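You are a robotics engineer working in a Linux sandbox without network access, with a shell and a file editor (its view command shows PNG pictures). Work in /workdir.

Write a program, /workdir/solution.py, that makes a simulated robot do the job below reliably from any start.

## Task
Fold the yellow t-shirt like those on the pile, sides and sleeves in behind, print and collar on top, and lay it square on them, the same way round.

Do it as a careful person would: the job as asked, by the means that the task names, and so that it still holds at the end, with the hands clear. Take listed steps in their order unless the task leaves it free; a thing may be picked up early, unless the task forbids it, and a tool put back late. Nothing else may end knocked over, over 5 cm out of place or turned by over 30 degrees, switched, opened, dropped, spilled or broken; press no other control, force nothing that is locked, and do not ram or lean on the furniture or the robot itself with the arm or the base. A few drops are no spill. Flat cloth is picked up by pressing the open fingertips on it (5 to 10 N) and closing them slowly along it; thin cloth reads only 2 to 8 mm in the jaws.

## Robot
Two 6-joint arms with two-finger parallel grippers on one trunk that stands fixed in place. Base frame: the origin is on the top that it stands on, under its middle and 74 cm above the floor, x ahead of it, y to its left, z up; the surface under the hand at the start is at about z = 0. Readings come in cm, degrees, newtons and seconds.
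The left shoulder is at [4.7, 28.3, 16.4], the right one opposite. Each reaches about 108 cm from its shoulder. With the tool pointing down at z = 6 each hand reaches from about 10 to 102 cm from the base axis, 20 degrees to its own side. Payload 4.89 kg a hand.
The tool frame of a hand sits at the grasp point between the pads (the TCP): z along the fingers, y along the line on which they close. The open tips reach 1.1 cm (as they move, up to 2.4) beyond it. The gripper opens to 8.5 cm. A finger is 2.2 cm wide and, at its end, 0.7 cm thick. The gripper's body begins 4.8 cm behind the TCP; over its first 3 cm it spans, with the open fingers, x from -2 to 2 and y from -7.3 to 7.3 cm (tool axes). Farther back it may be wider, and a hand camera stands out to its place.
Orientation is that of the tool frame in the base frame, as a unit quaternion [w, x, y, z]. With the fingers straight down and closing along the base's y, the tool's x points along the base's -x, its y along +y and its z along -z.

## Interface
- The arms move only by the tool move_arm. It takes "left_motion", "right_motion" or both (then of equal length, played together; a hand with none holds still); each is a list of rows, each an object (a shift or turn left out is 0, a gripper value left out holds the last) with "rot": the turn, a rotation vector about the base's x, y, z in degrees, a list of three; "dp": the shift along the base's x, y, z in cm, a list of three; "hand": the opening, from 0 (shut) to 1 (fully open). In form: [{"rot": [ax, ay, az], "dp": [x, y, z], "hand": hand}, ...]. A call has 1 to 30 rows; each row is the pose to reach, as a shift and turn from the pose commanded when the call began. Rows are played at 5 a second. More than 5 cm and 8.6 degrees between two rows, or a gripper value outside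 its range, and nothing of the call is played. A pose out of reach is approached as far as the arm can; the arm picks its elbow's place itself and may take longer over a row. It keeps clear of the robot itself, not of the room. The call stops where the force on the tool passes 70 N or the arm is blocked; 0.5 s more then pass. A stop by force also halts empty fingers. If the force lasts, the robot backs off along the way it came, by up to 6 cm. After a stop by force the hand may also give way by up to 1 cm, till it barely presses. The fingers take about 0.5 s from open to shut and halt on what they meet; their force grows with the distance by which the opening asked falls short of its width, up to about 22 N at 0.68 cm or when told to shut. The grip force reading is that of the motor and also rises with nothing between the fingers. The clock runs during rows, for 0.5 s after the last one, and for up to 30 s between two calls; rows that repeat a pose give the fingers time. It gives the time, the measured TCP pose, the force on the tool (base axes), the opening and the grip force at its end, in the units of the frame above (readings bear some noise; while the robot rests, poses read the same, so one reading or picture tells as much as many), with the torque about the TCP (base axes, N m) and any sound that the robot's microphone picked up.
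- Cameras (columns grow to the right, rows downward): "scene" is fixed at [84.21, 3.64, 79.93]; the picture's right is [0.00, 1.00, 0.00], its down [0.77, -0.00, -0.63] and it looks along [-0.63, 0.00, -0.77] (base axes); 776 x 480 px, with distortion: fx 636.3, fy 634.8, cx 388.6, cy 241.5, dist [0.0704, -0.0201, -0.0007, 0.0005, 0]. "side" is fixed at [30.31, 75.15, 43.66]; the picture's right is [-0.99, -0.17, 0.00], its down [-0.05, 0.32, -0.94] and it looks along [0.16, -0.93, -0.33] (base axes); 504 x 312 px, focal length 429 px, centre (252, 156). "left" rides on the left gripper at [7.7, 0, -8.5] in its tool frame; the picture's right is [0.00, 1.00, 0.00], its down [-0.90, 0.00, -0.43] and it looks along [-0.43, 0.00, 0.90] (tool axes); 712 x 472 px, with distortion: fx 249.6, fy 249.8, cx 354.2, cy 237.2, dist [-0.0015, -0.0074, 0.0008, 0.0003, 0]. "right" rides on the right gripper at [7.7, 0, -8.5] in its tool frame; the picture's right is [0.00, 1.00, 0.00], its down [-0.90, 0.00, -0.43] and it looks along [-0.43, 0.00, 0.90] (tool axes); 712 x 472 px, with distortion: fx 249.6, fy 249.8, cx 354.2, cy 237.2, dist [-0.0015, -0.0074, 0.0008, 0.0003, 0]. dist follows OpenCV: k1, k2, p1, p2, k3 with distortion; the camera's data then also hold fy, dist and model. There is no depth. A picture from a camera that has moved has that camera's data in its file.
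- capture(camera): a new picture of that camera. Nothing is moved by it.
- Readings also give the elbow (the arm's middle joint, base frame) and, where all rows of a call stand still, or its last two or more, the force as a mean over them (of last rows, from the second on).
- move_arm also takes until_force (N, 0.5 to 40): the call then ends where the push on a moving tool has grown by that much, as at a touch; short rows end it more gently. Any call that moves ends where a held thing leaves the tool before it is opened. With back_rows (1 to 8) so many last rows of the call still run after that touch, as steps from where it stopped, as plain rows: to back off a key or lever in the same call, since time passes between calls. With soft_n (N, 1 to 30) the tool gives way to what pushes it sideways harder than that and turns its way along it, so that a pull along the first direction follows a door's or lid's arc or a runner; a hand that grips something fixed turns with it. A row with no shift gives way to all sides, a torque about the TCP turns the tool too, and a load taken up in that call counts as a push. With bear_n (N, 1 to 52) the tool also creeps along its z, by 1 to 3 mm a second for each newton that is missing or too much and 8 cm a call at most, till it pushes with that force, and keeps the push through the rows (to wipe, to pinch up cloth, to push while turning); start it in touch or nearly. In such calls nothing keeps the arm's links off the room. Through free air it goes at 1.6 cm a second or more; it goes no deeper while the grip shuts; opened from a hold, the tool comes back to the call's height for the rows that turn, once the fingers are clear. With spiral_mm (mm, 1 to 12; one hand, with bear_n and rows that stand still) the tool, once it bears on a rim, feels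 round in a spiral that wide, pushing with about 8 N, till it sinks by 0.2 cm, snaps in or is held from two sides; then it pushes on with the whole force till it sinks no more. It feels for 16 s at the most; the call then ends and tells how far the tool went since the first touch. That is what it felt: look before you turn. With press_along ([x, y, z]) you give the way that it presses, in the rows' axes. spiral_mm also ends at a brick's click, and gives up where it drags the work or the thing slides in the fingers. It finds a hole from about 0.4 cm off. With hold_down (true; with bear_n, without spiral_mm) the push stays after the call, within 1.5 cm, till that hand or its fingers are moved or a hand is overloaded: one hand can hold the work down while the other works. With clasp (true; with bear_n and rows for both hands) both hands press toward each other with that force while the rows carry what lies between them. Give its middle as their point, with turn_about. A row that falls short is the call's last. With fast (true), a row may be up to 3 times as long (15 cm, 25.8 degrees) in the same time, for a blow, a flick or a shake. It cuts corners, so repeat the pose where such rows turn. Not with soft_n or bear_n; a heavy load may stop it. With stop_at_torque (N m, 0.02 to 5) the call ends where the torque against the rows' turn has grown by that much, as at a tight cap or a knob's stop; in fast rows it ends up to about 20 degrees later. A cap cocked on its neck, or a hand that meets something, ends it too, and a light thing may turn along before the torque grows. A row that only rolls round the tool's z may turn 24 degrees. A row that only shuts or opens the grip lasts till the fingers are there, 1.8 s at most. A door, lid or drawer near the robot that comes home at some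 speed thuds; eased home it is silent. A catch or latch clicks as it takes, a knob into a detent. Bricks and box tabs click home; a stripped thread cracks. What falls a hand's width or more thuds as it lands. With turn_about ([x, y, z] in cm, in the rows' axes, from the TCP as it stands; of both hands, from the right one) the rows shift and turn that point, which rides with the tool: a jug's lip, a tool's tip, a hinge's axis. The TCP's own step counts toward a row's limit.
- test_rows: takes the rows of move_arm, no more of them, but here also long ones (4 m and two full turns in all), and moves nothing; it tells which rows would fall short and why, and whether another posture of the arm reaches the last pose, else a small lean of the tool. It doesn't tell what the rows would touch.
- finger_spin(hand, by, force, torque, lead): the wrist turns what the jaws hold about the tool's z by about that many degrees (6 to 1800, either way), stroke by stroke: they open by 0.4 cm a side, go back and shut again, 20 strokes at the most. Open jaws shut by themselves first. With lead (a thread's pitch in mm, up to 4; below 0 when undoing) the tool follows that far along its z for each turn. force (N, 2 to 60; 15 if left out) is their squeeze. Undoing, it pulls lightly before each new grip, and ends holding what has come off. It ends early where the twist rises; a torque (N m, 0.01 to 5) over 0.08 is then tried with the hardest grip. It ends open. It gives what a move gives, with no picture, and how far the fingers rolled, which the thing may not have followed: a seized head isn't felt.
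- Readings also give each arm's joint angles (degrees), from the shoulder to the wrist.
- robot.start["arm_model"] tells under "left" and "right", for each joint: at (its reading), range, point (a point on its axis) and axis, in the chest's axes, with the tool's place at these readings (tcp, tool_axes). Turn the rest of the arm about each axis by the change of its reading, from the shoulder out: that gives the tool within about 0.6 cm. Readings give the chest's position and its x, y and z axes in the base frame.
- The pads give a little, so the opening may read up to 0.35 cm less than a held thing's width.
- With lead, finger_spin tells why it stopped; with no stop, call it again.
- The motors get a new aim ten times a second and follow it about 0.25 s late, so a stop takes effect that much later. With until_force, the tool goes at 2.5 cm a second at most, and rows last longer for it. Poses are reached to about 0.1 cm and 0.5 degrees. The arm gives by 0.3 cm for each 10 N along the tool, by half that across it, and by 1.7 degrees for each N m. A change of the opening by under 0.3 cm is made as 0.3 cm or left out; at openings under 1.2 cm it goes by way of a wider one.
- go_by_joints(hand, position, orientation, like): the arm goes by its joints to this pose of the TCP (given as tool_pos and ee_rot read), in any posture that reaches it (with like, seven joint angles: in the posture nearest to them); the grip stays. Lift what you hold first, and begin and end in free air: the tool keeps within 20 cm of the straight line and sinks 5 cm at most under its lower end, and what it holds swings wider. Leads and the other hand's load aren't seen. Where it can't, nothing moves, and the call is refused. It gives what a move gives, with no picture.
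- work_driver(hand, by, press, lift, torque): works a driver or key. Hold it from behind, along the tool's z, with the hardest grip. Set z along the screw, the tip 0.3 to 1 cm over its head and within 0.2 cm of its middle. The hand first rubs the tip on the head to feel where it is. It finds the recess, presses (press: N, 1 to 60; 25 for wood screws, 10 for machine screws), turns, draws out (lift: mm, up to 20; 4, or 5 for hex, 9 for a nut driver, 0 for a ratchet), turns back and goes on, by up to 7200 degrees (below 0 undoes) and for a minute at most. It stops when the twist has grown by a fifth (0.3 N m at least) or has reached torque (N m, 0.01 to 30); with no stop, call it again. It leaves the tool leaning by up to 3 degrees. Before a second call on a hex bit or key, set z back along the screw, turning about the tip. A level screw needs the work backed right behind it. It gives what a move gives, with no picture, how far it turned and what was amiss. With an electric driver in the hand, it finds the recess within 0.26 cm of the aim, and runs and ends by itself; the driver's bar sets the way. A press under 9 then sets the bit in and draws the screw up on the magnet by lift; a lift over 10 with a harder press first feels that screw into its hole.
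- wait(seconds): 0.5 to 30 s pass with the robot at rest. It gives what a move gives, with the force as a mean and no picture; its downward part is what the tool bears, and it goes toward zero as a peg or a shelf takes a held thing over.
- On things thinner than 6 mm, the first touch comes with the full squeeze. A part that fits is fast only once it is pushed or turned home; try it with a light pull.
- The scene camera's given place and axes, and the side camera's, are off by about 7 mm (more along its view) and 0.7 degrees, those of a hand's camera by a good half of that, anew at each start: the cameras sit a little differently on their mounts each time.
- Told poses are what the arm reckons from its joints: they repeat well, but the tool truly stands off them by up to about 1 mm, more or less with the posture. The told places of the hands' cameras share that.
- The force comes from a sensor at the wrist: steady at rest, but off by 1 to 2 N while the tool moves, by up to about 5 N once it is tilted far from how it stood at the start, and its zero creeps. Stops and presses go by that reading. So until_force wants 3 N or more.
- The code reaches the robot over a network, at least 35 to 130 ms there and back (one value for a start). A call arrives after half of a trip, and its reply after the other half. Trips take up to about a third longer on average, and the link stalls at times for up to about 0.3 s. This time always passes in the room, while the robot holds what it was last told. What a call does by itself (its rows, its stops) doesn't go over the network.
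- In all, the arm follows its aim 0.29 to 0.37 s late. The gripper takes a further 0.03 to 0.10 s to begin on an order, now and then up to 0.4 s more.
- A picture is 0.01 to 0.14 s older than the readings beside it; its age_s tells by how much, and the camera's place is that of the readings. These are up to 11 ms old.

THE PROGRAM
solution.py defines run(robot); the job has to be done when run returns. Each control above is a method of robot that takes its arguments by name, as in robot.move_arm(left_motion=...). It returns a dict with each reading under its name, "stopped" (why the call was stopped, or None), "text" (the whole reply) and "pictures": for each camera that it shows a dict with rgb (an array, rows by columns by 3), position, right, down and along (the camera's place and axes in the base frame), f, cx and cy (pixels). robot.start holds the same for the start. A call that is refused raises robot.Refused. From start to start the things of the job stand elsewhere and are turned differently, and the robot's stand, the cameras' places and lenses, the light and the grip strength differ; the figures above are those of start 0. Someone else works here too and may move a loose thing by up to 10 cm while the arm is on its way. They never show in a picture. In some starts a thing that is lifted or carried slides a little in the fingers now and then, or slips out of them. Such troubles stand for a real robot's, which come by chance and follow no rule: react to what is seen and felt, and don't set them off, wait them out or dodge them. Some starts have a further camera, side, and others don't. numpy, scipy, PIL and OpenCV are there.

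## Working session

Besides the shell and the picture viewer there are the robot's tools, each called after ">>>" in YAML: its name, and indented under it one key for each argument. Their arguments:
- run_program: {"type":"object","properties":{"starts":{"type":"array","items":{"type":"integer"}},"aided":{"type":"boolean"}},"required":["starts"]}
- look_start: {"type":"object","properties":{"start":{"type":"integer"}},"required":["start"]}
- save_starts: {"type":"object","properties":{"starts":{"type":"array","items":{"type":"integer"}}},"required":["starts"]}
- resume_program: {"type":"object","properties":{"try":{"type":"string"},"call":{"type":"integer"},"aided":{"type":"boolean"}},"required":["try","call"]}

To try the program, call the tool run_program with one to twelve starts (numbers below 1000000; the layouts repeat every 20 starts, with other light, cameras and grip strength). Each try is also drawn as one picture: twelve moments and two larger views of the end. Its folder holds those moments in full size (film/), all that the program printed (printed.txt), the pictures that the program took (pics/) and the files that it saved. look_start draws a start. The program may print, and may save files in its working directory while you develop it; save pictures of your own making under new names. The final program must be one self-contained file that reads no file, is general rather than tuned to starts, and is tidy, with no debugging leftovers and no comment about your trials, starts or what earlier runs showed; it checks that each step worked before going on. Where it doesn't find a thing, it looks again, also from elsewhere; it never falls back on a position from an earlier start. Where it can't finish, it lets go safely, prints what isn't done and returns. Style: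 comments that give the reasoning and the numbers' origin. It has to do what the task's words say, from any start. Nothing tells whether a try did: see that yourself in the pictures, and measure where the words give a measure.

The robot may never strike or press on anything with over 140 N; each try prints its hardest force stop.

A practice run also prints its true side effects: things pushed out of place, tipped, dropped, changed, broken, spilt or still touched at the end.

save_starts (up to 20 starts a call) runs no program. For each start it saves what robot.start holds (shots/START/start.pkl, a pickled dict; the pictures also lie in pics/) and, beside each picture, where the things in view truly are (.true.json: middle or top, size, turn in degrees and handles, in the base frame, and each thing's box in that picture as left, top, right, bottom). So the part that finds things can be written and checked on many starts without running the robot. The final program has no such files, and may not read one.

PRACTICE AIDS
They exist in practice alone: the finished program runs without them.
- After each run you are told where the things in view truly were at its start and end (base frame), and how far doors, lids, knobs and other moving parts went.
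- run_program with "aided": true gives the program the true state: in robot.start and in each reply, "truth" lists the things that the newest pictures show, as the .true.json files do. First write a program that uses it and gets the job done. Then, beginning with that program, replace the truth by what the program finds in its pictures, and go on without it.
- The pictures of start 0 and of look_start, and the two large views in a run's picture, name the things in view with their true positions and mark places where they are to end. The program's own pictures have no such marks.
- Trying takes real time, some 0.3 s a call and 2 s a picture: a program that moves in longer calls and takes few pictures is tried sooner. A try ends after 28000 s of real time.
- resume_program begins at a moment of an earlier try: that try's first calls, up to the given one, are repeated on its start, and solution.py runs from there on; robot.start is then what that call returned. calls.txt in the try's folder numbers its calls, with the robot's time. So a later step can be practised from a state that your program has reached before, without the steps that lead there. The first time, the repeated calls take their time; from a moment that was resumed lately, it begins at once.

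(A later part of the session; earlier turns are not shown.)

>>> run_program:
  starts: [0,20,40,60,3,303,323,343,6,306,326,346]
  aided: true

```text
start 0: the program ran to its end; ended at 228 s after 103 calls; force stops 0; side effects: none; picture: runs/037_start0/film.png
truly, at the start (base frame, cm): yellow t-shirt middle [39.6, 5.7, 0.2], its own corners (two of the hem, then the upper outer ends) [[22.8, -13.4, 0.2], [16.3, 16.0, 0.3], [44.5, 30.4, 0.3], [54.4, -14.6, 0.3]], the middle of its top edge [57.2, 9.6, 0.2], 100% lying open; folded yellow t-shirt middle [42.8, -33.2, 3.0], turned -118.0 degrees; folded yellow t-shirt middle [42.5, -34.0, 1.0], turned -121.0 degrees; silk primula pot middle [74.0, 52.8, 6.5], turned -90.0 degrees
truly, at the end (base frame, cm): yellow t-shirt middle [41.4, -32.7, 5.8], its own corners (two of the hem, then the upper outer ends) [[48.9, -31.4, 4.9], [43.8, -40.0, 5.2], [45.6, -30.8, 5.4], [42.2, -35.9, 5.1]], the middle of its top edge [50.8, -38.3, 4.2], 27% lying open; folded yellow t-shirt middle [42.8, -33.2, 3.0], turned -118.0 degrees; folded yellow t-shirt middle [42.5, -34.0, 1.0], turned -121.0 degrees
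The shirt lies folded on the pile, but it doesn't lie square on the pile.

start 20: the program ran to its end; ended at 181 s after 87 calls; force stops 0; side effects: none; picture: runs/037_start20/film.png
truly, at the start (base frame, cm): yellow t-shirt middle [39.6, 5.7, 0.2], its own corners (two of the hem, then the upper outer ends) [[22.8, -13.4, 0.2], [16.3, 16.0, 0.3], [44.5, 30.4, 0.3], [54.4, -14.6, 0.3]], the middle of its top edge [57.2, 9.6, 0.2], 100% lying open; folded yellow t-shirt middle [42.8, -33.2, 3.0], turned -118.0 degrees; silk primula pot middle [74.0, 52.8, 6.5], turned -90.0 degrees; folded yellow t-shirt middle [42.5, -34.0, 1.0], turned -121.0 degrees
truly, at the end (base frame, cm): yellow t-shirt middle [44.5, -34.4, 5.7], its own corners (two of the hem, then the upper outer ends) [[35.8, -37.6, 5.0], [42.3, -26.7, 4.9], [39.3, -36.1, 5.7], [42.8, -30.0, 4.9]], the middle of its top edge [36.7, -27.7, 4.2], 28% lying open; folded yellow t-shirt middle [42.8, -33.2, 3.0], turned -118.0 degrees; folded yellow t-shirt middle [42.5, -34.0, 1.0], turned -121.0 degrees
The shirt lies folded on the pile.

start 40: the program ran to its end; ended at 277 s after 133 calls; force stops 0; side effects: none; picture: runs/037_start40/film.png
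truly, at the start (base frame, cm): yellow t-shirt middle [39.6, 5.7, 0.2], its own corners (two of the hem, then the upper outer ends) [[22.8, -13.4, 0.2], [16.3, 16.0, 0.3], [44.5, 30.4, 0.3], [54.4, -14.6, 0.3]], the middle of its top edge [57.2, 9.6, 0.2], 100% lying open; folded yellow t-shirt middle [42.8, -33.2, 3.0], turned -118.0 degrees; folded yellow t-shirt middle [42.5, -34.0, 1.0], turned -121.0 degrees; silk primula pot middle [74.0, 52.8, 6.5], turned -90.0 degrees
truly, at the end (base frame, cm): yellow t-shirt middle [41.1, -32.7, 5.8], its own corners (two of the hem, then the upper outer ends) [[49.9, -31.1, 4.8], [43.9, -39.6, 4.8], [46.1, -30.7, 5.4], [40.3, -35.5, 5.6]], the middle of its top edge [50.8, -37.9, 4.2], 27% lying open; folded yellow t-shirt middle [42.8, -33.2, 3.0], turned -118.0 degrees; folded yellow t-shirt middle [42.5, -34.0, 1.0], turned -121.0 degrees
The shirt lies folded on the pile.

start 60: the program ran to its end; ended at 220 s after 102 calls; force stops 0; side effects: none; picture: runs/037_start60/film.png
truly, at the start (base frame, cm): yellow t-shirt middle [39.6, 5.7, 0.2], its own corners (two of the hem, then the upper outer ends) [[22.8, -13.4, 0.2], [16.3, 16.0, 0.3], [44.5, 30.4, 0.3], [54.4, -14.6, 0.3]], the middle of its top edge [57.2, 9.6, 0.2], 100% lying open; folded yellow t-shirt middle [42.8, -33.2, 3.0], turned -118.0 degrees; folded yellow t-shirt middle [42.5, -34.0, 1.0], turned -121.0 degrees; silk primula pot middle [74.0, 52.8, 6.5], turned -90.0 degrees
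truly, at the end (base frame, cm): yellow t-shirt middle [43.5, -34.1, 5.5], its own corners (two of the hem, then the upper outer ends) [[34.0, -38.8, 4.3], [42.5, -25.6, 4.7], [37.9, -34.3, 5.3], [40.8, -30.4, 4.7]], the middle of its top edge [36.2, -28.7, 4.2], 28% lying open; folded yellow t-shirt middle [42.8, -33.2, 3.0], turned -118.0 degrees; folded yellow t-shirt middle [42.5, -34.0, 1.0], turned -121.0 degrees
The shirt lies folded on the pile.

start 3: the program ran to its end; ended at 403 s after 195 calls; force stops 0; side effects: none; picture: runs/037_start3/film.png
truly, at the start (base frame, cm): yellow t-shirt middle [33.3, -5.9, 0.2], its own corners (two of the hem, then the upper outer ends) [[13.4, -21.8, 0.2], [12.2, 8.3, 0.3], [42.4, 17.5, 0.3], [44.3, -28.5, 0.3]], the middle of its top edge [51.3, -5.1, 0.2], 100% lying open; silk primula pot middle [64.0, 47.8, 6.5], turned -90.0 degrees; folded yellow t-shirt middle [33.2, -44.9, 3.0], turned -63.0 degrees; folded yellow t-shirt middle [34.0, -45.1, 1.0], turned -66.0 degrees
truly, at the end (base frame, cm): yellow t-shirt middle [33.8, -44.6, 5.4], its own corners (two of the hem, then the upper outer ends) [[30.1, -52.7, 4.6], [24.6, -42.3, 4.5], [32.3, -49.7, 5.6], [28.2, -45.3, 4.7]], the middle of its top edge [26.9, -46.8, 4.2], 27% lying open; folded yellow t-shirt middle [33.2, -44.9, 3.0], turned -63.0 degrees; folded yellow t-shirt middle [34.0, -45.1, 1.0], turned -66.0 degrees
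The shirt lies folded on the pile.

start 303: the program ran to its end; ended at 336 s after 151 calls; force stops 0; side effects: none; picture: runs/037_start303/film.png
truly, at the start (base frame, cm): yellow t-shirt middle [33.3, -5.9, 0.2], its own corners (two of the hem, then the upper outer ends) [[13.4, -21.8, 0.2], [12.2, 8.3, 0.3], [42.4, 17.5, 0.3], [44.3, -28.5, 0.3]], the middle of its top edge [51.3, -5.1, 0.2], 100% lying open; folded yellow t-shirt middle [33.2, -44.9, 3.0], turned -63.0 degrees; silk primula pot middle [64.0, 47.8, 6.5], turned -90.0 degrees; folded yellow t-shirt middle [34.0, -45.1, 1.0], turned -66.0 degrees
truly, at the end (base frame, cm): yellow t-shirt middle [32.2, -45.4, 5.5], its own corners (two of the hem, then the upper outer ends) [[35.5, -35.4, 4.2], [40.7, -47.4, 4.5], [33.3, -42.2, 5.5], [36.4, -45.6, 4.6]], the middle of its top edge [40.1, -41.9, 4.2], 28% lying open; folded yellow t-shirt middle [33.2, -44.9, 3.0], turned -63.0 degrees; folded yellow t-shirt middle [34.0, -45.1, 1.0], turned -66.0 degrees; silk primula pot middle [64.0, 47.8, 6.5], turned -90.0 degrees
The shirt lies folded on the pile.

start 323: the program ran to its end; ended at 402 s after 196 calls; force stops 0; side effects: none; picture: runs/037_start323/film.png
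truly, at the start (base frame, cm): yellow t-shirt middle [33.3, -5.9, 0.2], its own corners (two of the hem, then the upper outer ends) [[13.4, -21.8, 0.2], [12.2, 8.3, 0.3], [42.4, 17.5, 0.3], [44.3, -28.5, 0.3]], the middle of its top edge [51.3, -5.1, 0.2], 100% lying open; silk primula pot middle [64.0, 47.8, 6.5], turned -90.0 degrees; folded yellow t-shirt middle [33.2, -44.9, 3.0], turned -63.0 degrees; folded yellow t-shirt middle [34.0, -45.1, 1.0], turned -66.0 degrees
truly, at the end (base frame, cm): yellow t-shirt middle [32.0, -11.5, 1.4], its own corners (two of the hem, then the upper outer ends) [[27.0, -18.9, 0.5], [31.5, -2.9, 0.8], [28.9, -10.1, 1.1], [30.2, -9.7, 0.9]], the middle of its top edge [21.0, -9.2, 0.2], 31% lying open; folded yellow t-shirt middle [33.2, -44.9, 3.0], turned -63.0 degrees; folded yellow t-shirt middle [34.0, -45.1, 1.0], turned -66.0 degrees
Stopped: the hands don't get a hold of the cloth. Not done: laying it on the pile.

start 343: the program ran to its end; ended at 323 s after 151 calls; force stops 0; side effects: none; picture: runs/037_start343/film.png
truly, at the start (base frame, cm): yellow t-shirt middle [33.3, -5.9, 0.2], its own corners (two of the hem, then the upper outer ends) [[13.4, -21.8, 0.2], [12.2, 8.3, 0.3], [42.4, 17.5, 0.3], [44.3, -28.5, 0.3]], the middle of its top edge [51.3, -5.1, 0.2], 100% lying open; silk primula pot middle [64.0, 47.8, 6.5], turned -90.0 degrees; folded yellow t-shirt middle [33.2, -44.9, 3.0], turned -63.0 degrees; folded yellow t-shirt middle [34.0, -45.1, 1.0], turned -66.0 degrees
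truly, at the end (base frame, cm): yellow t-shirt middle [33.4, -45.4, 6.0], its own corners (two of the hem, then the upper outer ends) [[35.6, -38.7, 4.9], [40.0, -47.6, 4.5], [35.1, -41.0, 5.3], [35.1, -47.3, 5.8]], the middle of its top edge [42.2, -40.9, 4.2], 25% lying open; folded yellow t-shirt middle [33.2, -44.9, 3.0], turned -63.0 degrees; folded yellow t-shirt middle [34.0, -45.1, 1.0], turned -66.0 degrees; silk primula pot middle [64.0, 47.8, 6.5], turned -90.0 degrees
The shirt lies folded on the pile.

start 6: the program ran to its end; ended at 316 s after 124 calls; force stops 0; side effects: none; picture: runs/037_start6/film.png
truly, at the start (base frame, cm): yellow t-shirt middle [28.9, 3.7, 0.2], its own corners (two of the hem, then the upper outer ends) [[7.2, 17.0, 0.2], [35.1, 28.3, 0.3], [54.0, 3.0, 0.3], [11.4, -14.4, 0.3]], the middle of its top edge [35.7, -13.0, 0.2], 100% lying open; silk primula pot middle [82.6, 13.3, 6.5], turned -135.0 degrees
truly, at the end (base frame, cm): yellow t-shirt middle [-9.5, -20.3, 5.5], its own corners (two of the hem, then the upper outer ends) [[1.2, -22.8, 5.0], [-10.1, -29.7, 4.6], [-4.9, -21.5, 5.3], [-9.4, -21.6, 5.3]], the middle of its top edge [-4.0, -29.0, 4.2], 29% lying open; folded yellow t-shirt middle [-8.8, -21.0, 3.0], turned -145.0 degrees; folded yellow t-shirt middle [-9.1, -21.7, 1.0], turned -148.0 degrees
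The shirt lies folded on the pile.

start 306: the program ran to its end; ended at 343 s after 148 calls; force stops 0; side effects: none; picture: runs/037_start306/film.png
truly, at the start (base frame, cm): yellow t-shirt middle [28.9, 3.7, 0.2], its own corners (two of the hem, then the upper outer ends) [[7.2, 17.0, 0.2], [35.1, 28.3, 0.3], [54.0, 3.0, 0.3], [11.4, -14.4, 0.3]], the middle of its top edge [35.7, -13.0, 0.2], 100% lying open; silk primula pot middle [82.6, 13.3, 6.5], turned -135.0 degrees
truly, at the end (base frame, cm): yellow t-shirt middle [-7.9, -22.7, 5.7], its own corners (two of the hem, then the upper outer ends) [[-17.5, -21.6, 6.3], [-5.4, -15.4, 5.7], [-12.2, -20.2, 5.8], [-8.6, -19.5, 4.7]], the middle of its top edge [-10.4, -17.0, 4.2], 26% lying open; folded yellow t-shirt middle [-8.8, -21.0, 3.0], turned -145.0 degrees; folded yellow t-shirt middle [-9.1, -21.7, 1.0], turned -148.0 degrees
The shirt lies folded on the pile.

start 326: the program ran to its end; ended at 347 s after 122 calls; force stops 0; side effects: none; picture: runs/037_start326/film.png
truly, at the start (base frame, cm): yellow t-shirt middle [28.9, 3.7, 0.2], its own corners (two of the hem, then the upper outer ends) [[7.2, 17.0, 0.2], [35.1, 28.3, 0.3], [54.0, 3.0, 0.3], [11.4, -14.4, 0.3]], the middle of its top edge [35.7, -13.0, 0.2], 100% lying open; silk primula pot middle [82.6, 13.3, 6.5], turned -135.0 degrees; silk primula pot middle [101.1, 31.9, 6.5], turned -135.0 degrees
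truly, at the end (base frame, cm): yellow t-shirt middle [28.7, 15.8, 1.6], its own corners (two of the hem, then the upper outer ends) [[28.6, 9.7, 0.4], [22.5, 16.5, 0.4], [26.6, 12.0, 0.6], [26.8, 16.0, 1.2]], the middle of its top edge [18.9, 8.7, 0.2], 30% lying open
Stopped: there is no free way for the arms. Not done: laying it on the pile.

start 346: the program ran to its end; ended at 332 s after 140 calls; force stops 0; side effects: none; picture: runs/037_start346/film.png
truly, at the start (base frame, cm): yellow t-shirt middle [28.9, 3.7, 0.2], its own corners (two of the hem, then the upper outer ends) [[7.2, 17.0, 0.2], [35.1, 28.3, 0.3], [54.0, 3.0, 0.3], [11.4, -14.4, 0.3]], the middle of its top edge [35.7, -13.0, 0.2], 100% lying open; silk primula pot middle [82.6, 13.3, 6.5], turned -135.0 degrees; silk primula pot middle [101.1, 31.9, 6.5], turned -135.0 degrees
truly, at the end (base frame, cm): yellow t-shirt middle [-8.3, -22.2, 5.7], its own corners (two of the hem, then the upper outer ends) [[-15.9, -20.6, 5.7], [-6.3, -14.4, 5.3], [-13.2, -19.4, 6.1], [-9.4, -17.9, 4.7]], the middle of its top edge [-12.2, -15.7, 4.2], 25% lying open; folded yellow t-shirt middle [-8.8, -21.0, 3.0], turned -145.0 degrees; folded yellow t-shirt middle [-9.1, -21.7, 1.0], turned -148.0 degrees
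The shirt lies folded on the pile.
```

```bash
cd /workdir; python3 dev/k9.py 037 0 20 40 60 3 303; cp pics/m.png pics/m1.png; python3 dev/k9.py 037 323 343 6 306 326 346; for n in 0 20 40 60 3 303 323 343 6 306 326 346; do echo "== $n"; grep -E 'SEE (folded|turned|shirt_on)|POOR|PUT|TROUBLE' runs/037_start$n/log.txt | cut -c1-110; done
```

```text
== 0
   SEE folded_shirt [46.45  7.61] 13.59 19.37 17.62 0.58 0.98 1.0
   SEE turned_shirt [48.26  8.1 ] -168.35 20.05 17.54 0.53 0.96 1.0
   SEE turned_shirt [45.11  6.25] -107.38 20.08 17.3 0.59 0.97 1.0
   SEE shirt_on_the_pile [ 42.73 -33.73] -119.74 17.43 18.0 0.38 0.97 1.0
== 20
   SEE folded_shirt [46.5   6.78] 11.29 19.51 17.47 0.59 0.97 1.0
   SEE turned_shirt [47.04  7.33] 10.25 20.71 17.28 1.1 0.96 1.0
   SEE shirt_on_the_pile [ 43.46 -33.73] -31.92 19.57 17.2 0.36 0.98 1.0
== 40
   SEE folded_shirt [46.65  7.11] 16.86 19.25 18.07 0.75 0.97 1.0
   SEE turned_shirt [48.49  7.76] -159.39 19.12 17.39 0.65 0.96 1.0
   SEE turned_shirt [47.82  6.09] 162.47 17.06 19.54 0.64 0.97 1.0
   SEE turned_shirt [44.97  6.09] -160.01 19.39 16.88 0.67 0.97 1.0
   SEE turned_shirt [44.87  5.96] -107.49 19.64 16.78 0.65 0.97 1.0
   SEE shirt_on_the_pile [ 42.54 -33.81] -29.88 17.86 17.13 0.3 0.96 1.0
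== 60
   SEE folded_shirt [46.81  7.57] 13.58 18.74 17.32 0.49 0.98 1.0
   SEE turned_shirt [47.    7.93] -166.21 20.08 18.2 0.73 0.95 1.0
   SEE turned_shirt [47.95  5.91] 75.84 20.13 18.33 0.74 0.95 1.0
   SEE shirt_on_the_pile [ 43.36 -33.53] -29.37 18.85 17.45 1.22 0.96 1.0
== 3
   SEE folded_shirt [46.02 12.21] 26.33 19.19 17.26 0.63 0.98 1.0
   TROUBLE in move a move was stopped: stopped in row 3 (right hand): the held thing left the tool; the comman
   SEE folded_shirt [ 33.11 -11.89] 286.64 19.28 17.17 0.48 0.98 1.0
   SEE turned_shirt [ 33.6  -13.03] 105.44 19.69 17.6 0.62 0.97 1.0
   SEE turned_shirt [33.16 -9.61] -89.6 20.19 17.33 0.74 0.97 1.0
   SEE turned_shirt [ 32.59 -15.08] -14.66 19.86 17.6 0.63 0.96 1.0
   SEE turned_shirt [ 32.87 -14.96] 171.73 20.16 17.51 0.58 0.96 1.0
   SEE turned_shirt [38.85 -9.14] 148.65 20.02 17.7 0.61 0.96 1.0
   SEE turned_shirt [38.85 -9.14] -31.39 20.06 17.72 0.61 0.96 1.0
   SEE turned_shirt [ 38.82 -11.86] -0.91 20.15 17.5 0.68 0.97 1.0
   SEE shirt_on_the_pile [ 33.52 -44.87] 27.28 18.27 17.49 0.64 0.97 1.0
== 303
   SEE folded_shirt [42.76 12.84] 26.66 18.69 17.59 0.59 0.97 1.0
   SEE folded_shirt [ 35.97 -11.9 ] 287.65 18.6 17.68 0.61 0.97 1.0
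   SEE turned_shirt [ 36.26 -12.59] 106.78 19.93 18.18 0.5 0.97 1.0
   SEE turned_shirt [ 36.3  -12.61] 106.8 19.9 18.19 0.57 0.97 1.0
   TROUBLE in move a move was stopped: stopped in row 4 (right hand): the held thing left the tool; the comman
   SEE turned_shirt [ 41.7  -11.92] 16.38 18.03 19.94 0.51 0.97 1.0
   POOR PINCH
   PUT BACK
   SEE turned_shirt [ 41.76 -12.44] 105.46 19.03 17.87 0.55 0.97 1.0
   SEE shirt_on_the_pile [ 32.79 -45.24] 27.78 17.69 18.34 0.31 0.97 1.0
== 323
   SEE folded_shirt [46.14 -2.17] 2.71 19.98 18.51 0.69 0.97 1.0
   SEE folded_shirt [35.88 -9.09] 288.05 19.91 18.41 0.66 0.97 1.0
   SEE turned_shirt [35.37 -8.91] -68.92 21.38 18.02 0.78 0.93 1.0
   SEE turned_shirt [ 30.04 -11.2 ] -15.81 21.25 17.69 1.25 0.95 1.0
   SEE turned_shirt [ 29.79 -11.27] -10.68 21.33 17.42 1.45 0.95 1.0
   SEE turned_shirt [ 29.82 -11.29] -10.52 21.31 17.43 1.46 0.95 1.0
   SEE turned_shirt [ 29.75 -11.31] 79.52 17.46 21.25 1.48 0.95 1.0
   POOR PINCH
   PUT BACK
   SEE turned_shirt [ 30.17 -11.16] -12.64 20.39 17.76 1.56 0.93 1.0
   SEE turned_shirt [ 29.91 -11.36] 77.57 17.71 20.45 1.77 0.93 1.0
   POOR PINCH
   PUT BACK
== 343
   SEE folded_shirt [42.89 12.85] 29.05 18.98 17.44 0.67 0.98 1.0
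   TROUBLE in move a move was stopped: stopped in row 3 (right hand): the held thing left the tool; the comman
   SEE folded_shirt [ 33.27 -12.01] 286.99 18.9 17.16 0.63 0.98 1.0
   SEE turned_shirt [ 33.81 -13.55] 107.46 19.53 17.8 0.67 0.97 1.0
   TROUBLE in move a move was stopped: stopped in row 4 (right hand): the held thing left the tool; the comman
   SEE turned_shirt [ 35.69 -14.62] 99.73 19.72 17.58 0.64 0.97 1.0
   SEE turned_shirt [ 35.68 -14.63] 99.69 19.71 17.59 0.72 0.97 1.0
   SEE turned_shirt [ 38.44 -14.6 ] 107.69 19.8 17.52 0.68 0.97 1.0
   SEE shirt_on_the_pile [ 33.93 -45.29] 25.46 18.12 18.06 0.61 0.94 1.0
== 6
   SEE folded_shirt [43.69 15.25] 29.34 18.18 18.67 0.61 0.98 1.0
   SEE folded_shirt [33.13 -0.14] 59.2 18.25 18.38 0.61 0.99 1.0
   SEE turned_shirt [33.44  0.27] -117.92 19.19 17.95 0.69 0.98 1.0
   SEE shirt_on_the_pile [ -8.9  -21.01] -55.36 17.97 18.07 0.31 0.97 0.97
== 306
   SEE folded_shirt [43.19 15.42] 28.19 19.21 18.37 0.57 0.98 1.0
   SEE folded_shirt [41.82  9.  ] 43.82 19.19 18.35 0.63 0.98 1.0
   SEE turned_shirt [42.49  9.58] -134.87 20.3 18.23 0.63 0.97 1.0
   SEE turned_shirt [42.49  9.62] 45.21 20.28 18.3 0.62 0.97 1.0
   SEE turned_shirt [39.21 11.8 ] 15.58 20.42 18.4 0.53 0.97 1.0
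   SEE shirt_on_the_pile [ -8.35 -21.92] -53.6 19.04 18.22 0.56 0.94 0.96
== 326
   SEE folded_shirt [42.87 15.69] 30.37 19.73 17.72 0.7 0.98 1.0
   SEE folded_shirt [38.94  6.04] 44.46 19.84 17.48 0.66 0.98 1.0
   SEE turned_shirt [40.17  7.16] 135.27 17.99 19.87 0.53 0.96 1.0
   SEE turned_shirt [27.38 14.82] 127.01 17.84 20.05 0.54 0.96 1.0
== 346
   SEE folded_shirt [42.86 16.03] 29.28 19.24 17.23 0.55 0.98 1.0
   SEE folded_shirt [38.88  3.  ] 43.61 19.19 16.89 0.57 0.98 1.0
   SEE turned_shirt [39.11  2.82] 44.93 20.86 17.53 0.62 0.97 1.0
   SEE turned_shirt [38.9   5.81] 7.34 20.99 17.69 0.58 0.96 1.0
   SEE shirt_on_the_pile [ -8.55 -21.71] -55.07 18.78 17.6 0.99 0.95 0.96
```

View /workdir/pics/m1.png

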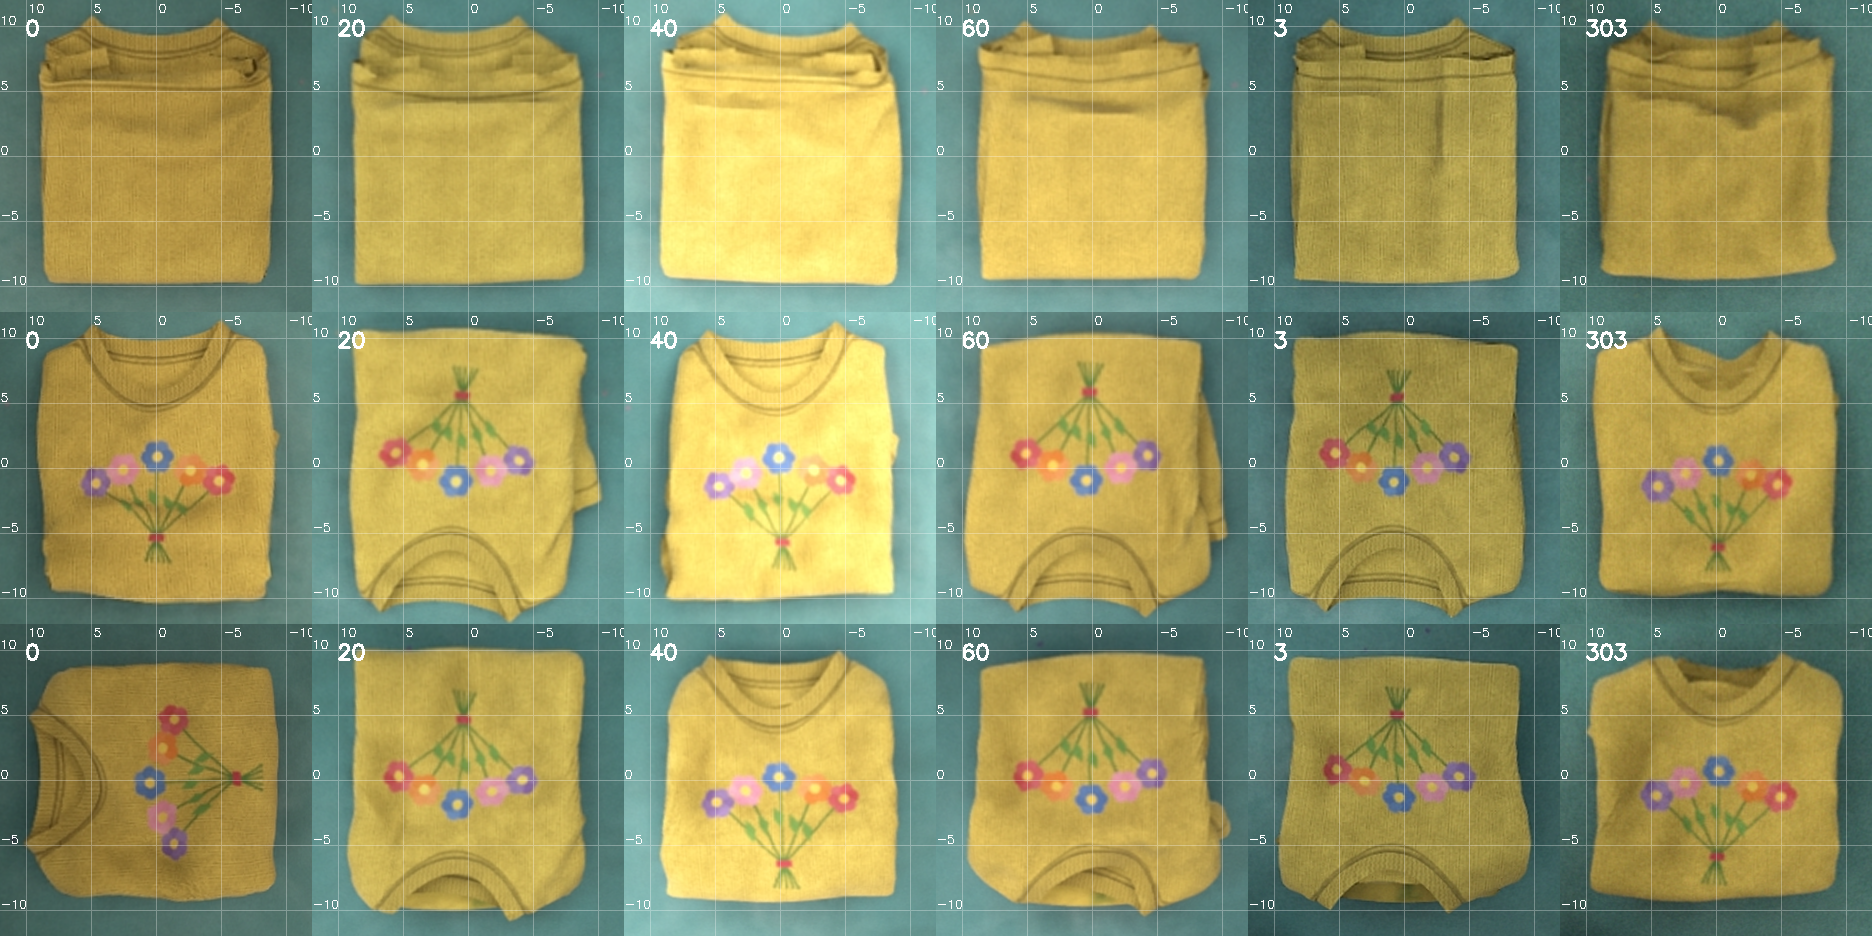

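View /workdir/pics/m.png

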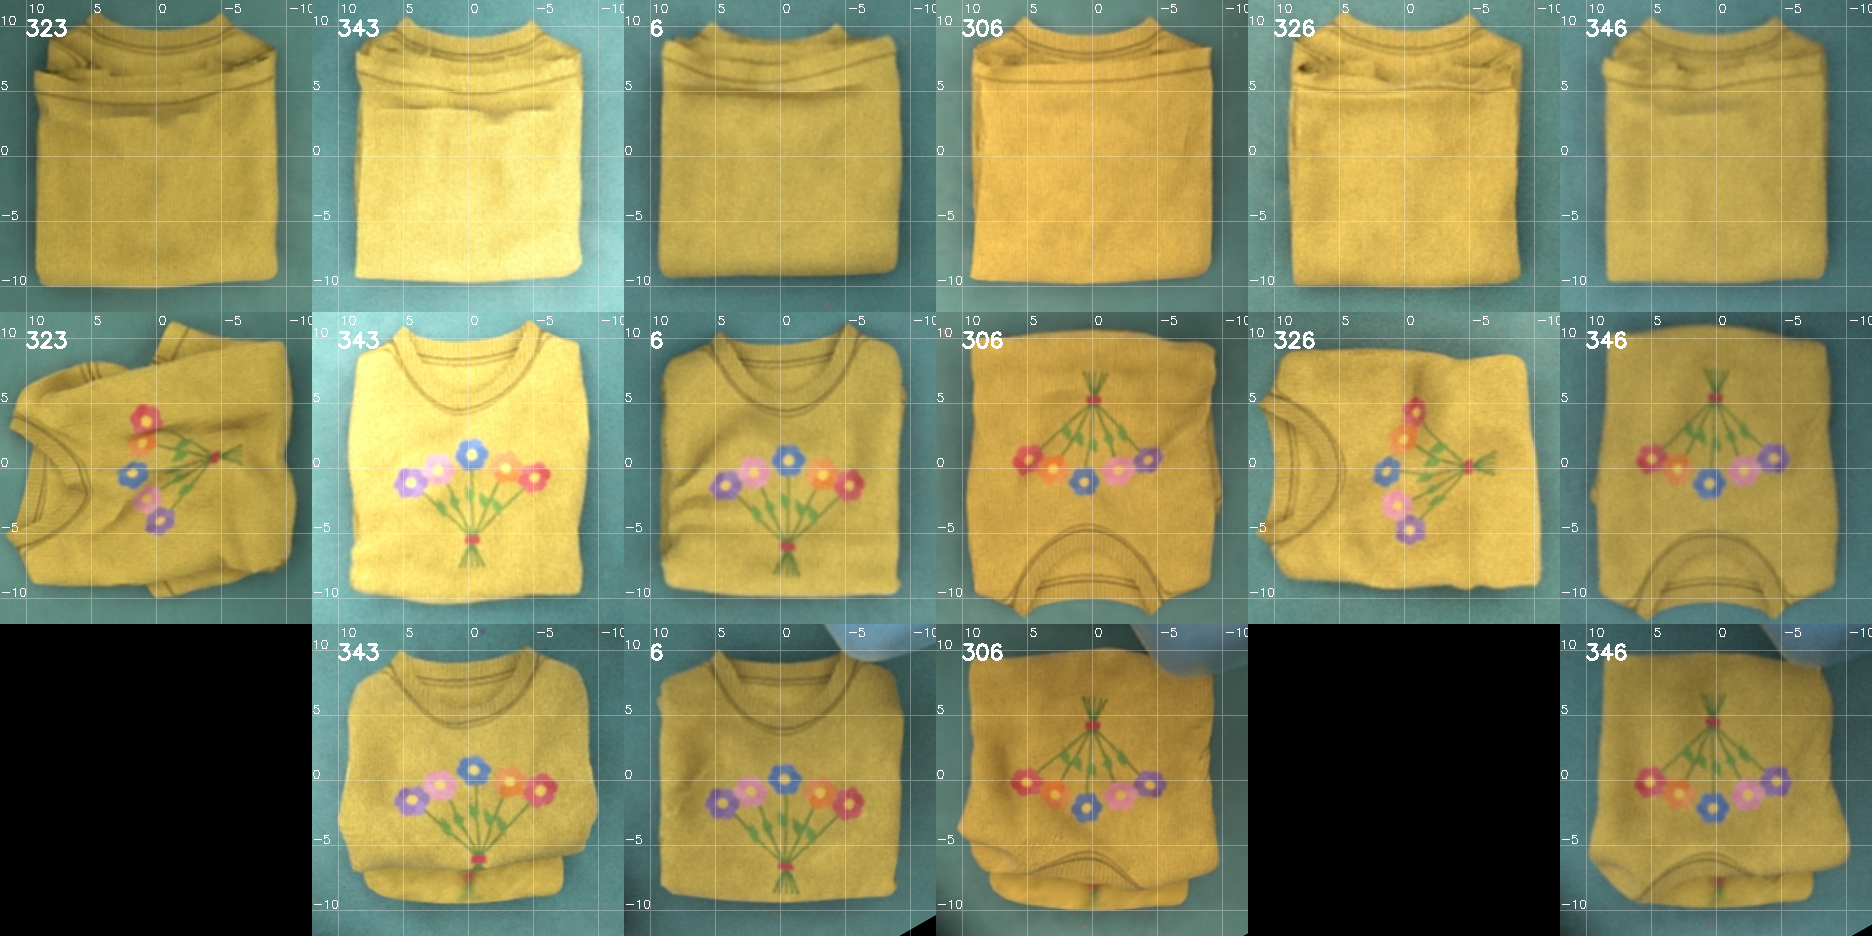

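```bash
cd /workdir; python3 dev/k9.py 035 0 343 3 326 346 19; for n in 0 20 40 60 3 303 323 343 6 306 326 346; do echo -n "== $n "; grep -A2 -m1 -E 'SEE turned' runs/037_start$n/log.txt | grep 'true own' | cut -c15-130; done;  for n in 0 343 3 326 346 19; do echo "== $n"; grep -A2 -E 'SEE (folded|turned|shirt_on)' runs/035_start$n/log.txt | grep -E 'SEE|true own' | tail -6 | cut -c1-130; done
```

```text
== 0  [4.3 4.9 0.4] [ 4.1 -5.5  0.4] [1.3 3.8 1.5] [ 0.9 -2.6  0.5] neck [10.1 -0.   0.2] c [-1.8 -0.   1.5] top 4.6
== 20  [-3.5 -7.9  0.7] [-3.2  5.3  0.4] [-1.2 -4.4  1.3] [-1.4  3.2  0.9] neck [-10.5   1.8   0.2] c [2.1 0.  1.5] top 4.
== 40  [5.5 5.3 0.4] [ 4.1 -5.4  0.8] [1.8 4.  1.3] [-1.  -3.2  1.6] neck [ 9.8 -0.1  0.4] c [-1.9 -0.1  1.6] top 4.3
== 60  [6.  7.7 0.5] [ 7.  -6.3  0.5] [3.4 3.1 1.6] [ 2.9 -2.6  0.6] neck [10.3 -0.8  0.2] c [-0.9  0.2  1.2] top 3.7
== 3  [5.  5.6 0.6] [ 5.9 -4.6  0.4] [2.  3.9 2.2] [ 2.2 -2.2  0.6] neck [ 9.8 -1.2  0.2] c [-1.4  0.2  1.4] top 3.8
== 303  [7.3 5.8 0.5] [ 5.9 -5.   0.4] [1.6 2.7 1.6] [ 1.7 -2.3  0.7] neck [10.   0.1  0.2] c [-1.1  0.2  1.3] top 3.6
== 323  [-1.4 -7.5  0.7] [0.4 7.3 1. ] [-0.1  0.9  1.9] [1.2 1.8 1.3] neck [-10.9   1.3   0.2] c [2.6 0.3 1.5] top 4.3
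== 343  [4.5 5.  0.4] [ 4.6 -5.   0.2] [3.6 3.4 1.8] [ 1.3 -2.5  0.9] neck [10.   0.3  0.2] c [-1.3  0.2  1.5] top 4.2
== 6  [7.5 6.7 0.7] [ 7.3 -5.8  0.6] [3.5 2.9 1.3] [ 0.3 -2.   1.4] neck [ 9.8 -0.3  0.2] c [-1.  -0.1  1.3] top 3.8
== 306  [4.9 6.7 0.6] [ 3.  -6.2  0.5] [1.9 2.2 2.1] [ 0.9 -1.2  0.6] neck [10.4 -0.3  0.2] c [-1.8  0.1  1.4] top 4.2
== 326  [-5.1  2.   0.5] [4.3 2.6 0.4] [-2.   1.9  0.8] [ 1.1 -0.4  1.2] neck [ 0.1 10.2  0.2] c [-0.1 -1.7  1.7] top 4.7
== 346  [-5.4 -4.7  0.5] [-4.3  5.6  0.5] [-3.8 -3.   1.6] [-2.4  1.7  0.6] neck [-10.6   0.3   0.2] c [ 1.3 -0.1  1.4] top
== 0
   SEE folded_shirt [45.08  6.16] 147.67 19.54 17.73 0.49 0.96 1.0
      true own [ 7.7 -4.3  0.6] [7.2 4.1 0.8] [ 2.  -3.5  0.7] [2.3 3.9 1. ] neck [9.7 0.9 0.2] c [-0.9 -0.   1.2] top 3.7
   SEE turned_shirt [46.01  5.76] -33.33 18.2 17.24 0.36 0.97 1.0
      true own [8.1 4.4 1.3] [ 8.2 -4.1  1.4] [0.7 4.3 2.6] [ 2.2 -3.7  1. ] neck [ 9.  -1.1  1. ] c [-0.5  0.1  1.2] top 3.5
   SEE shirt_on_the_pile [ 42.1  -33.38] -28.17 17.89 17.23 0.41 0.97 1.0
      true own [8.1 4.5 5. ] [ 8.  -4.7  4.6] [0.6 4.6 6.3] [ 1.6 -3.   5.6] neck [ 9.  -0.9  4.4] c [-0.7  0.3  5.6] top 8.1
== 343
   SEE folded_shirt [39.23 -3.25] 215.1 19.55 16.43 0.58 0.95 1.0
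      true own [ 7.3 -3.4  1. ] [7.9 3.  1. ] [ 1.2 -4.8  1.1] [2.1 3.7 0.9] neck [9.7 0.5 0.2] c [-1.  -0.   1.3] top 4.3
   SEE turned_shirt [39.93 -2.86] 38.28 17.91 16.8 0.09 0.97 1.0
      true own [8.4 3.5 1.6] [ 8.9 -3.2  1.4] [0.4 5.5 2.5] [ 1.6 -3.9  1.1] neck [ 8.4 -1.1  2.6] c [-0.6  0.1  1.3] top 5.2
   SEE shirt_on_the_pile [ 32.94 -45.32] 25.09 17.56 16.02 0.48 0.97 1.0
      true own [8.5 4.  4.9] [ 8.4 -3.6  4.9] [0.5 5.1 5.9] [ 1.8 -2.9  5.6] neck [ 8.4 -0.5  4.8] c [-0.6  0.2  5.5] top 8.1
== 3
   SEE folded_shirt [42.23 -3.24] 229.84 19.92 17.23 0.52 0.97 1.0
      true own [ 7.3 -3.9  0.8] [7.  3.5 1.1] [ 3.2 -1.   0.9] [2.3 3.2 1. ] neck [9.8 0.5 0.2] c [-1.   0.   1.2] top 3.5
   SEE turned_shirt [43.13 -2.36] 49.12 17.82 16.99 0.35 0.97 1.0
      true own [8.1 3.9 1.6] [ 8.7 -3.2  1.5] [2.9 1.6 1.9] [ 3.6 -3.1  1. ] neck [ 8.9 -0.4  1.6] c [-0.2  0.1  1.4] top 3.7
   SEE shirt_on_the_pile [ 32.96 -45.55] 27.36 17.6 17.38 0.36 0.97 1.0
      true own [8.5 4.4 5.2] [ 8.9 -4.1  4.7] [2.9 1.4 5.9] [ 2.2 -2.   4.6] neck [ 8.8 -0.5  4.5] c [-0.3  0.1  5.6] top 8.4
== 326
   SEE folded_shirt [36.28  9.23] 186.74 19.87 18.17 0.7 0.98 1.0
      true own [ 7.3 -5.1  0.9] [7.2 4.8 1.2] [ 2.2 -3.2  1.1] [1.3 2.9 1.3] neck [10.   0.5  0.2] c [-0.8  0.2  1.1] top 3.5
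   SEE turned_shirt [37.53  9.3 ] 6.73 17.86 17.71 0.5 0.98 1.0
      true own [7.6 4.7 1.1] [ 7.3 -4.3  1.3] [0.8 3.8 1.2] [ 1.1 -2.7  0.9] neck [ 9.  -0.4  0.6] c [-0.5 -0.   1.3] top 3.6
   SEE shirt_on_the_pile [ -8.77 -20.52] -54.26 17.43 18.19 0.26 0.97 0.95
      true own [5.6 5.6 4.2] [ 6.5 -4.8  4.2] [1.2 3.2 5.9] [ 0.4 -2.2  5.4] neck [ 8.7 -0.6  4.2] c [-0.7 -0.   5.6] top 8.2
== 346
   SEE folded_shirt [33.23  9.14] 131.04 19.71 17.49 0.66 0.97 1.0
      true own [ 6.9 -3.2  0.7] [7.2 4.  1. ] [ 1.9 -3.4  1.1] [2.1 3.1 1. ] neck [ 9.9 -0.4  0.2] c [-0.9 -0.   1.1] top 3.5
   SEE turned_shirt [33.91  8.6 ] -48.46 18.19 17.61 0.24 0.97 1.0
      true own [8. 3. 1.] [ 7.5 -3.9  1.7] [1.2 3.6 1.3] [ 2.  -3.2  1.2] neck [ 9.1 -0.   1.3] c [-0.4 -0.   1.3] top 4.1
   SEE shirt_on_the_pile [ -8.97 -20.75] -55.28 17.67 17.92 0.47 0.95 0.94
      true own [7.8 3.1 4.7] [ 7.6 -4.4  4.8] [0.9 3.3 5.3] [ 0.3 -2.7  4.7] neck [ 8.9 -0.2  4.5] c [-0.7  0.2  5.7] top 8.4
== 19
   SEE folded_shirt [47.65 -2.8 ] 214.61 20.09 16.92 0.64 0.98 1.0
      true own [ 6.9 -4.   0.6] [7.1 3.7 0.8] [ 2.2 -3.9  0.5] [2.  2.4 1.3] neck [10.1  0.5  0.2] c [-1.   0.3  1.2] top 3.6
   SEE turned_shirt [48.97 -1.79] 32.96 17.25 16.9 0.32 0.97 1.0
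      true own [7.3 3.5 2.1] [ 7.4 -3.4  1.9] [1.3 4.4 1.9] [ 1.9 -2.7  0.9] neck [ 8.5 -0.7  2. ] c [-0.4 -0.2  1.5] top 4.5
   SEE shirt_on_the_pile [ 50.73 -43.94] 30.41 17.12 17.27 0.44 0.97 1.0
      true own [7.4 3.1 4.2] [ 8.  -4.2  5.1] [1.4 4.  5.9] [ 1.3 -2.5  4.9] neck [ 8.3 -0.6  5. ] c [-0.5 -0.1  5.7] top 8.4
```

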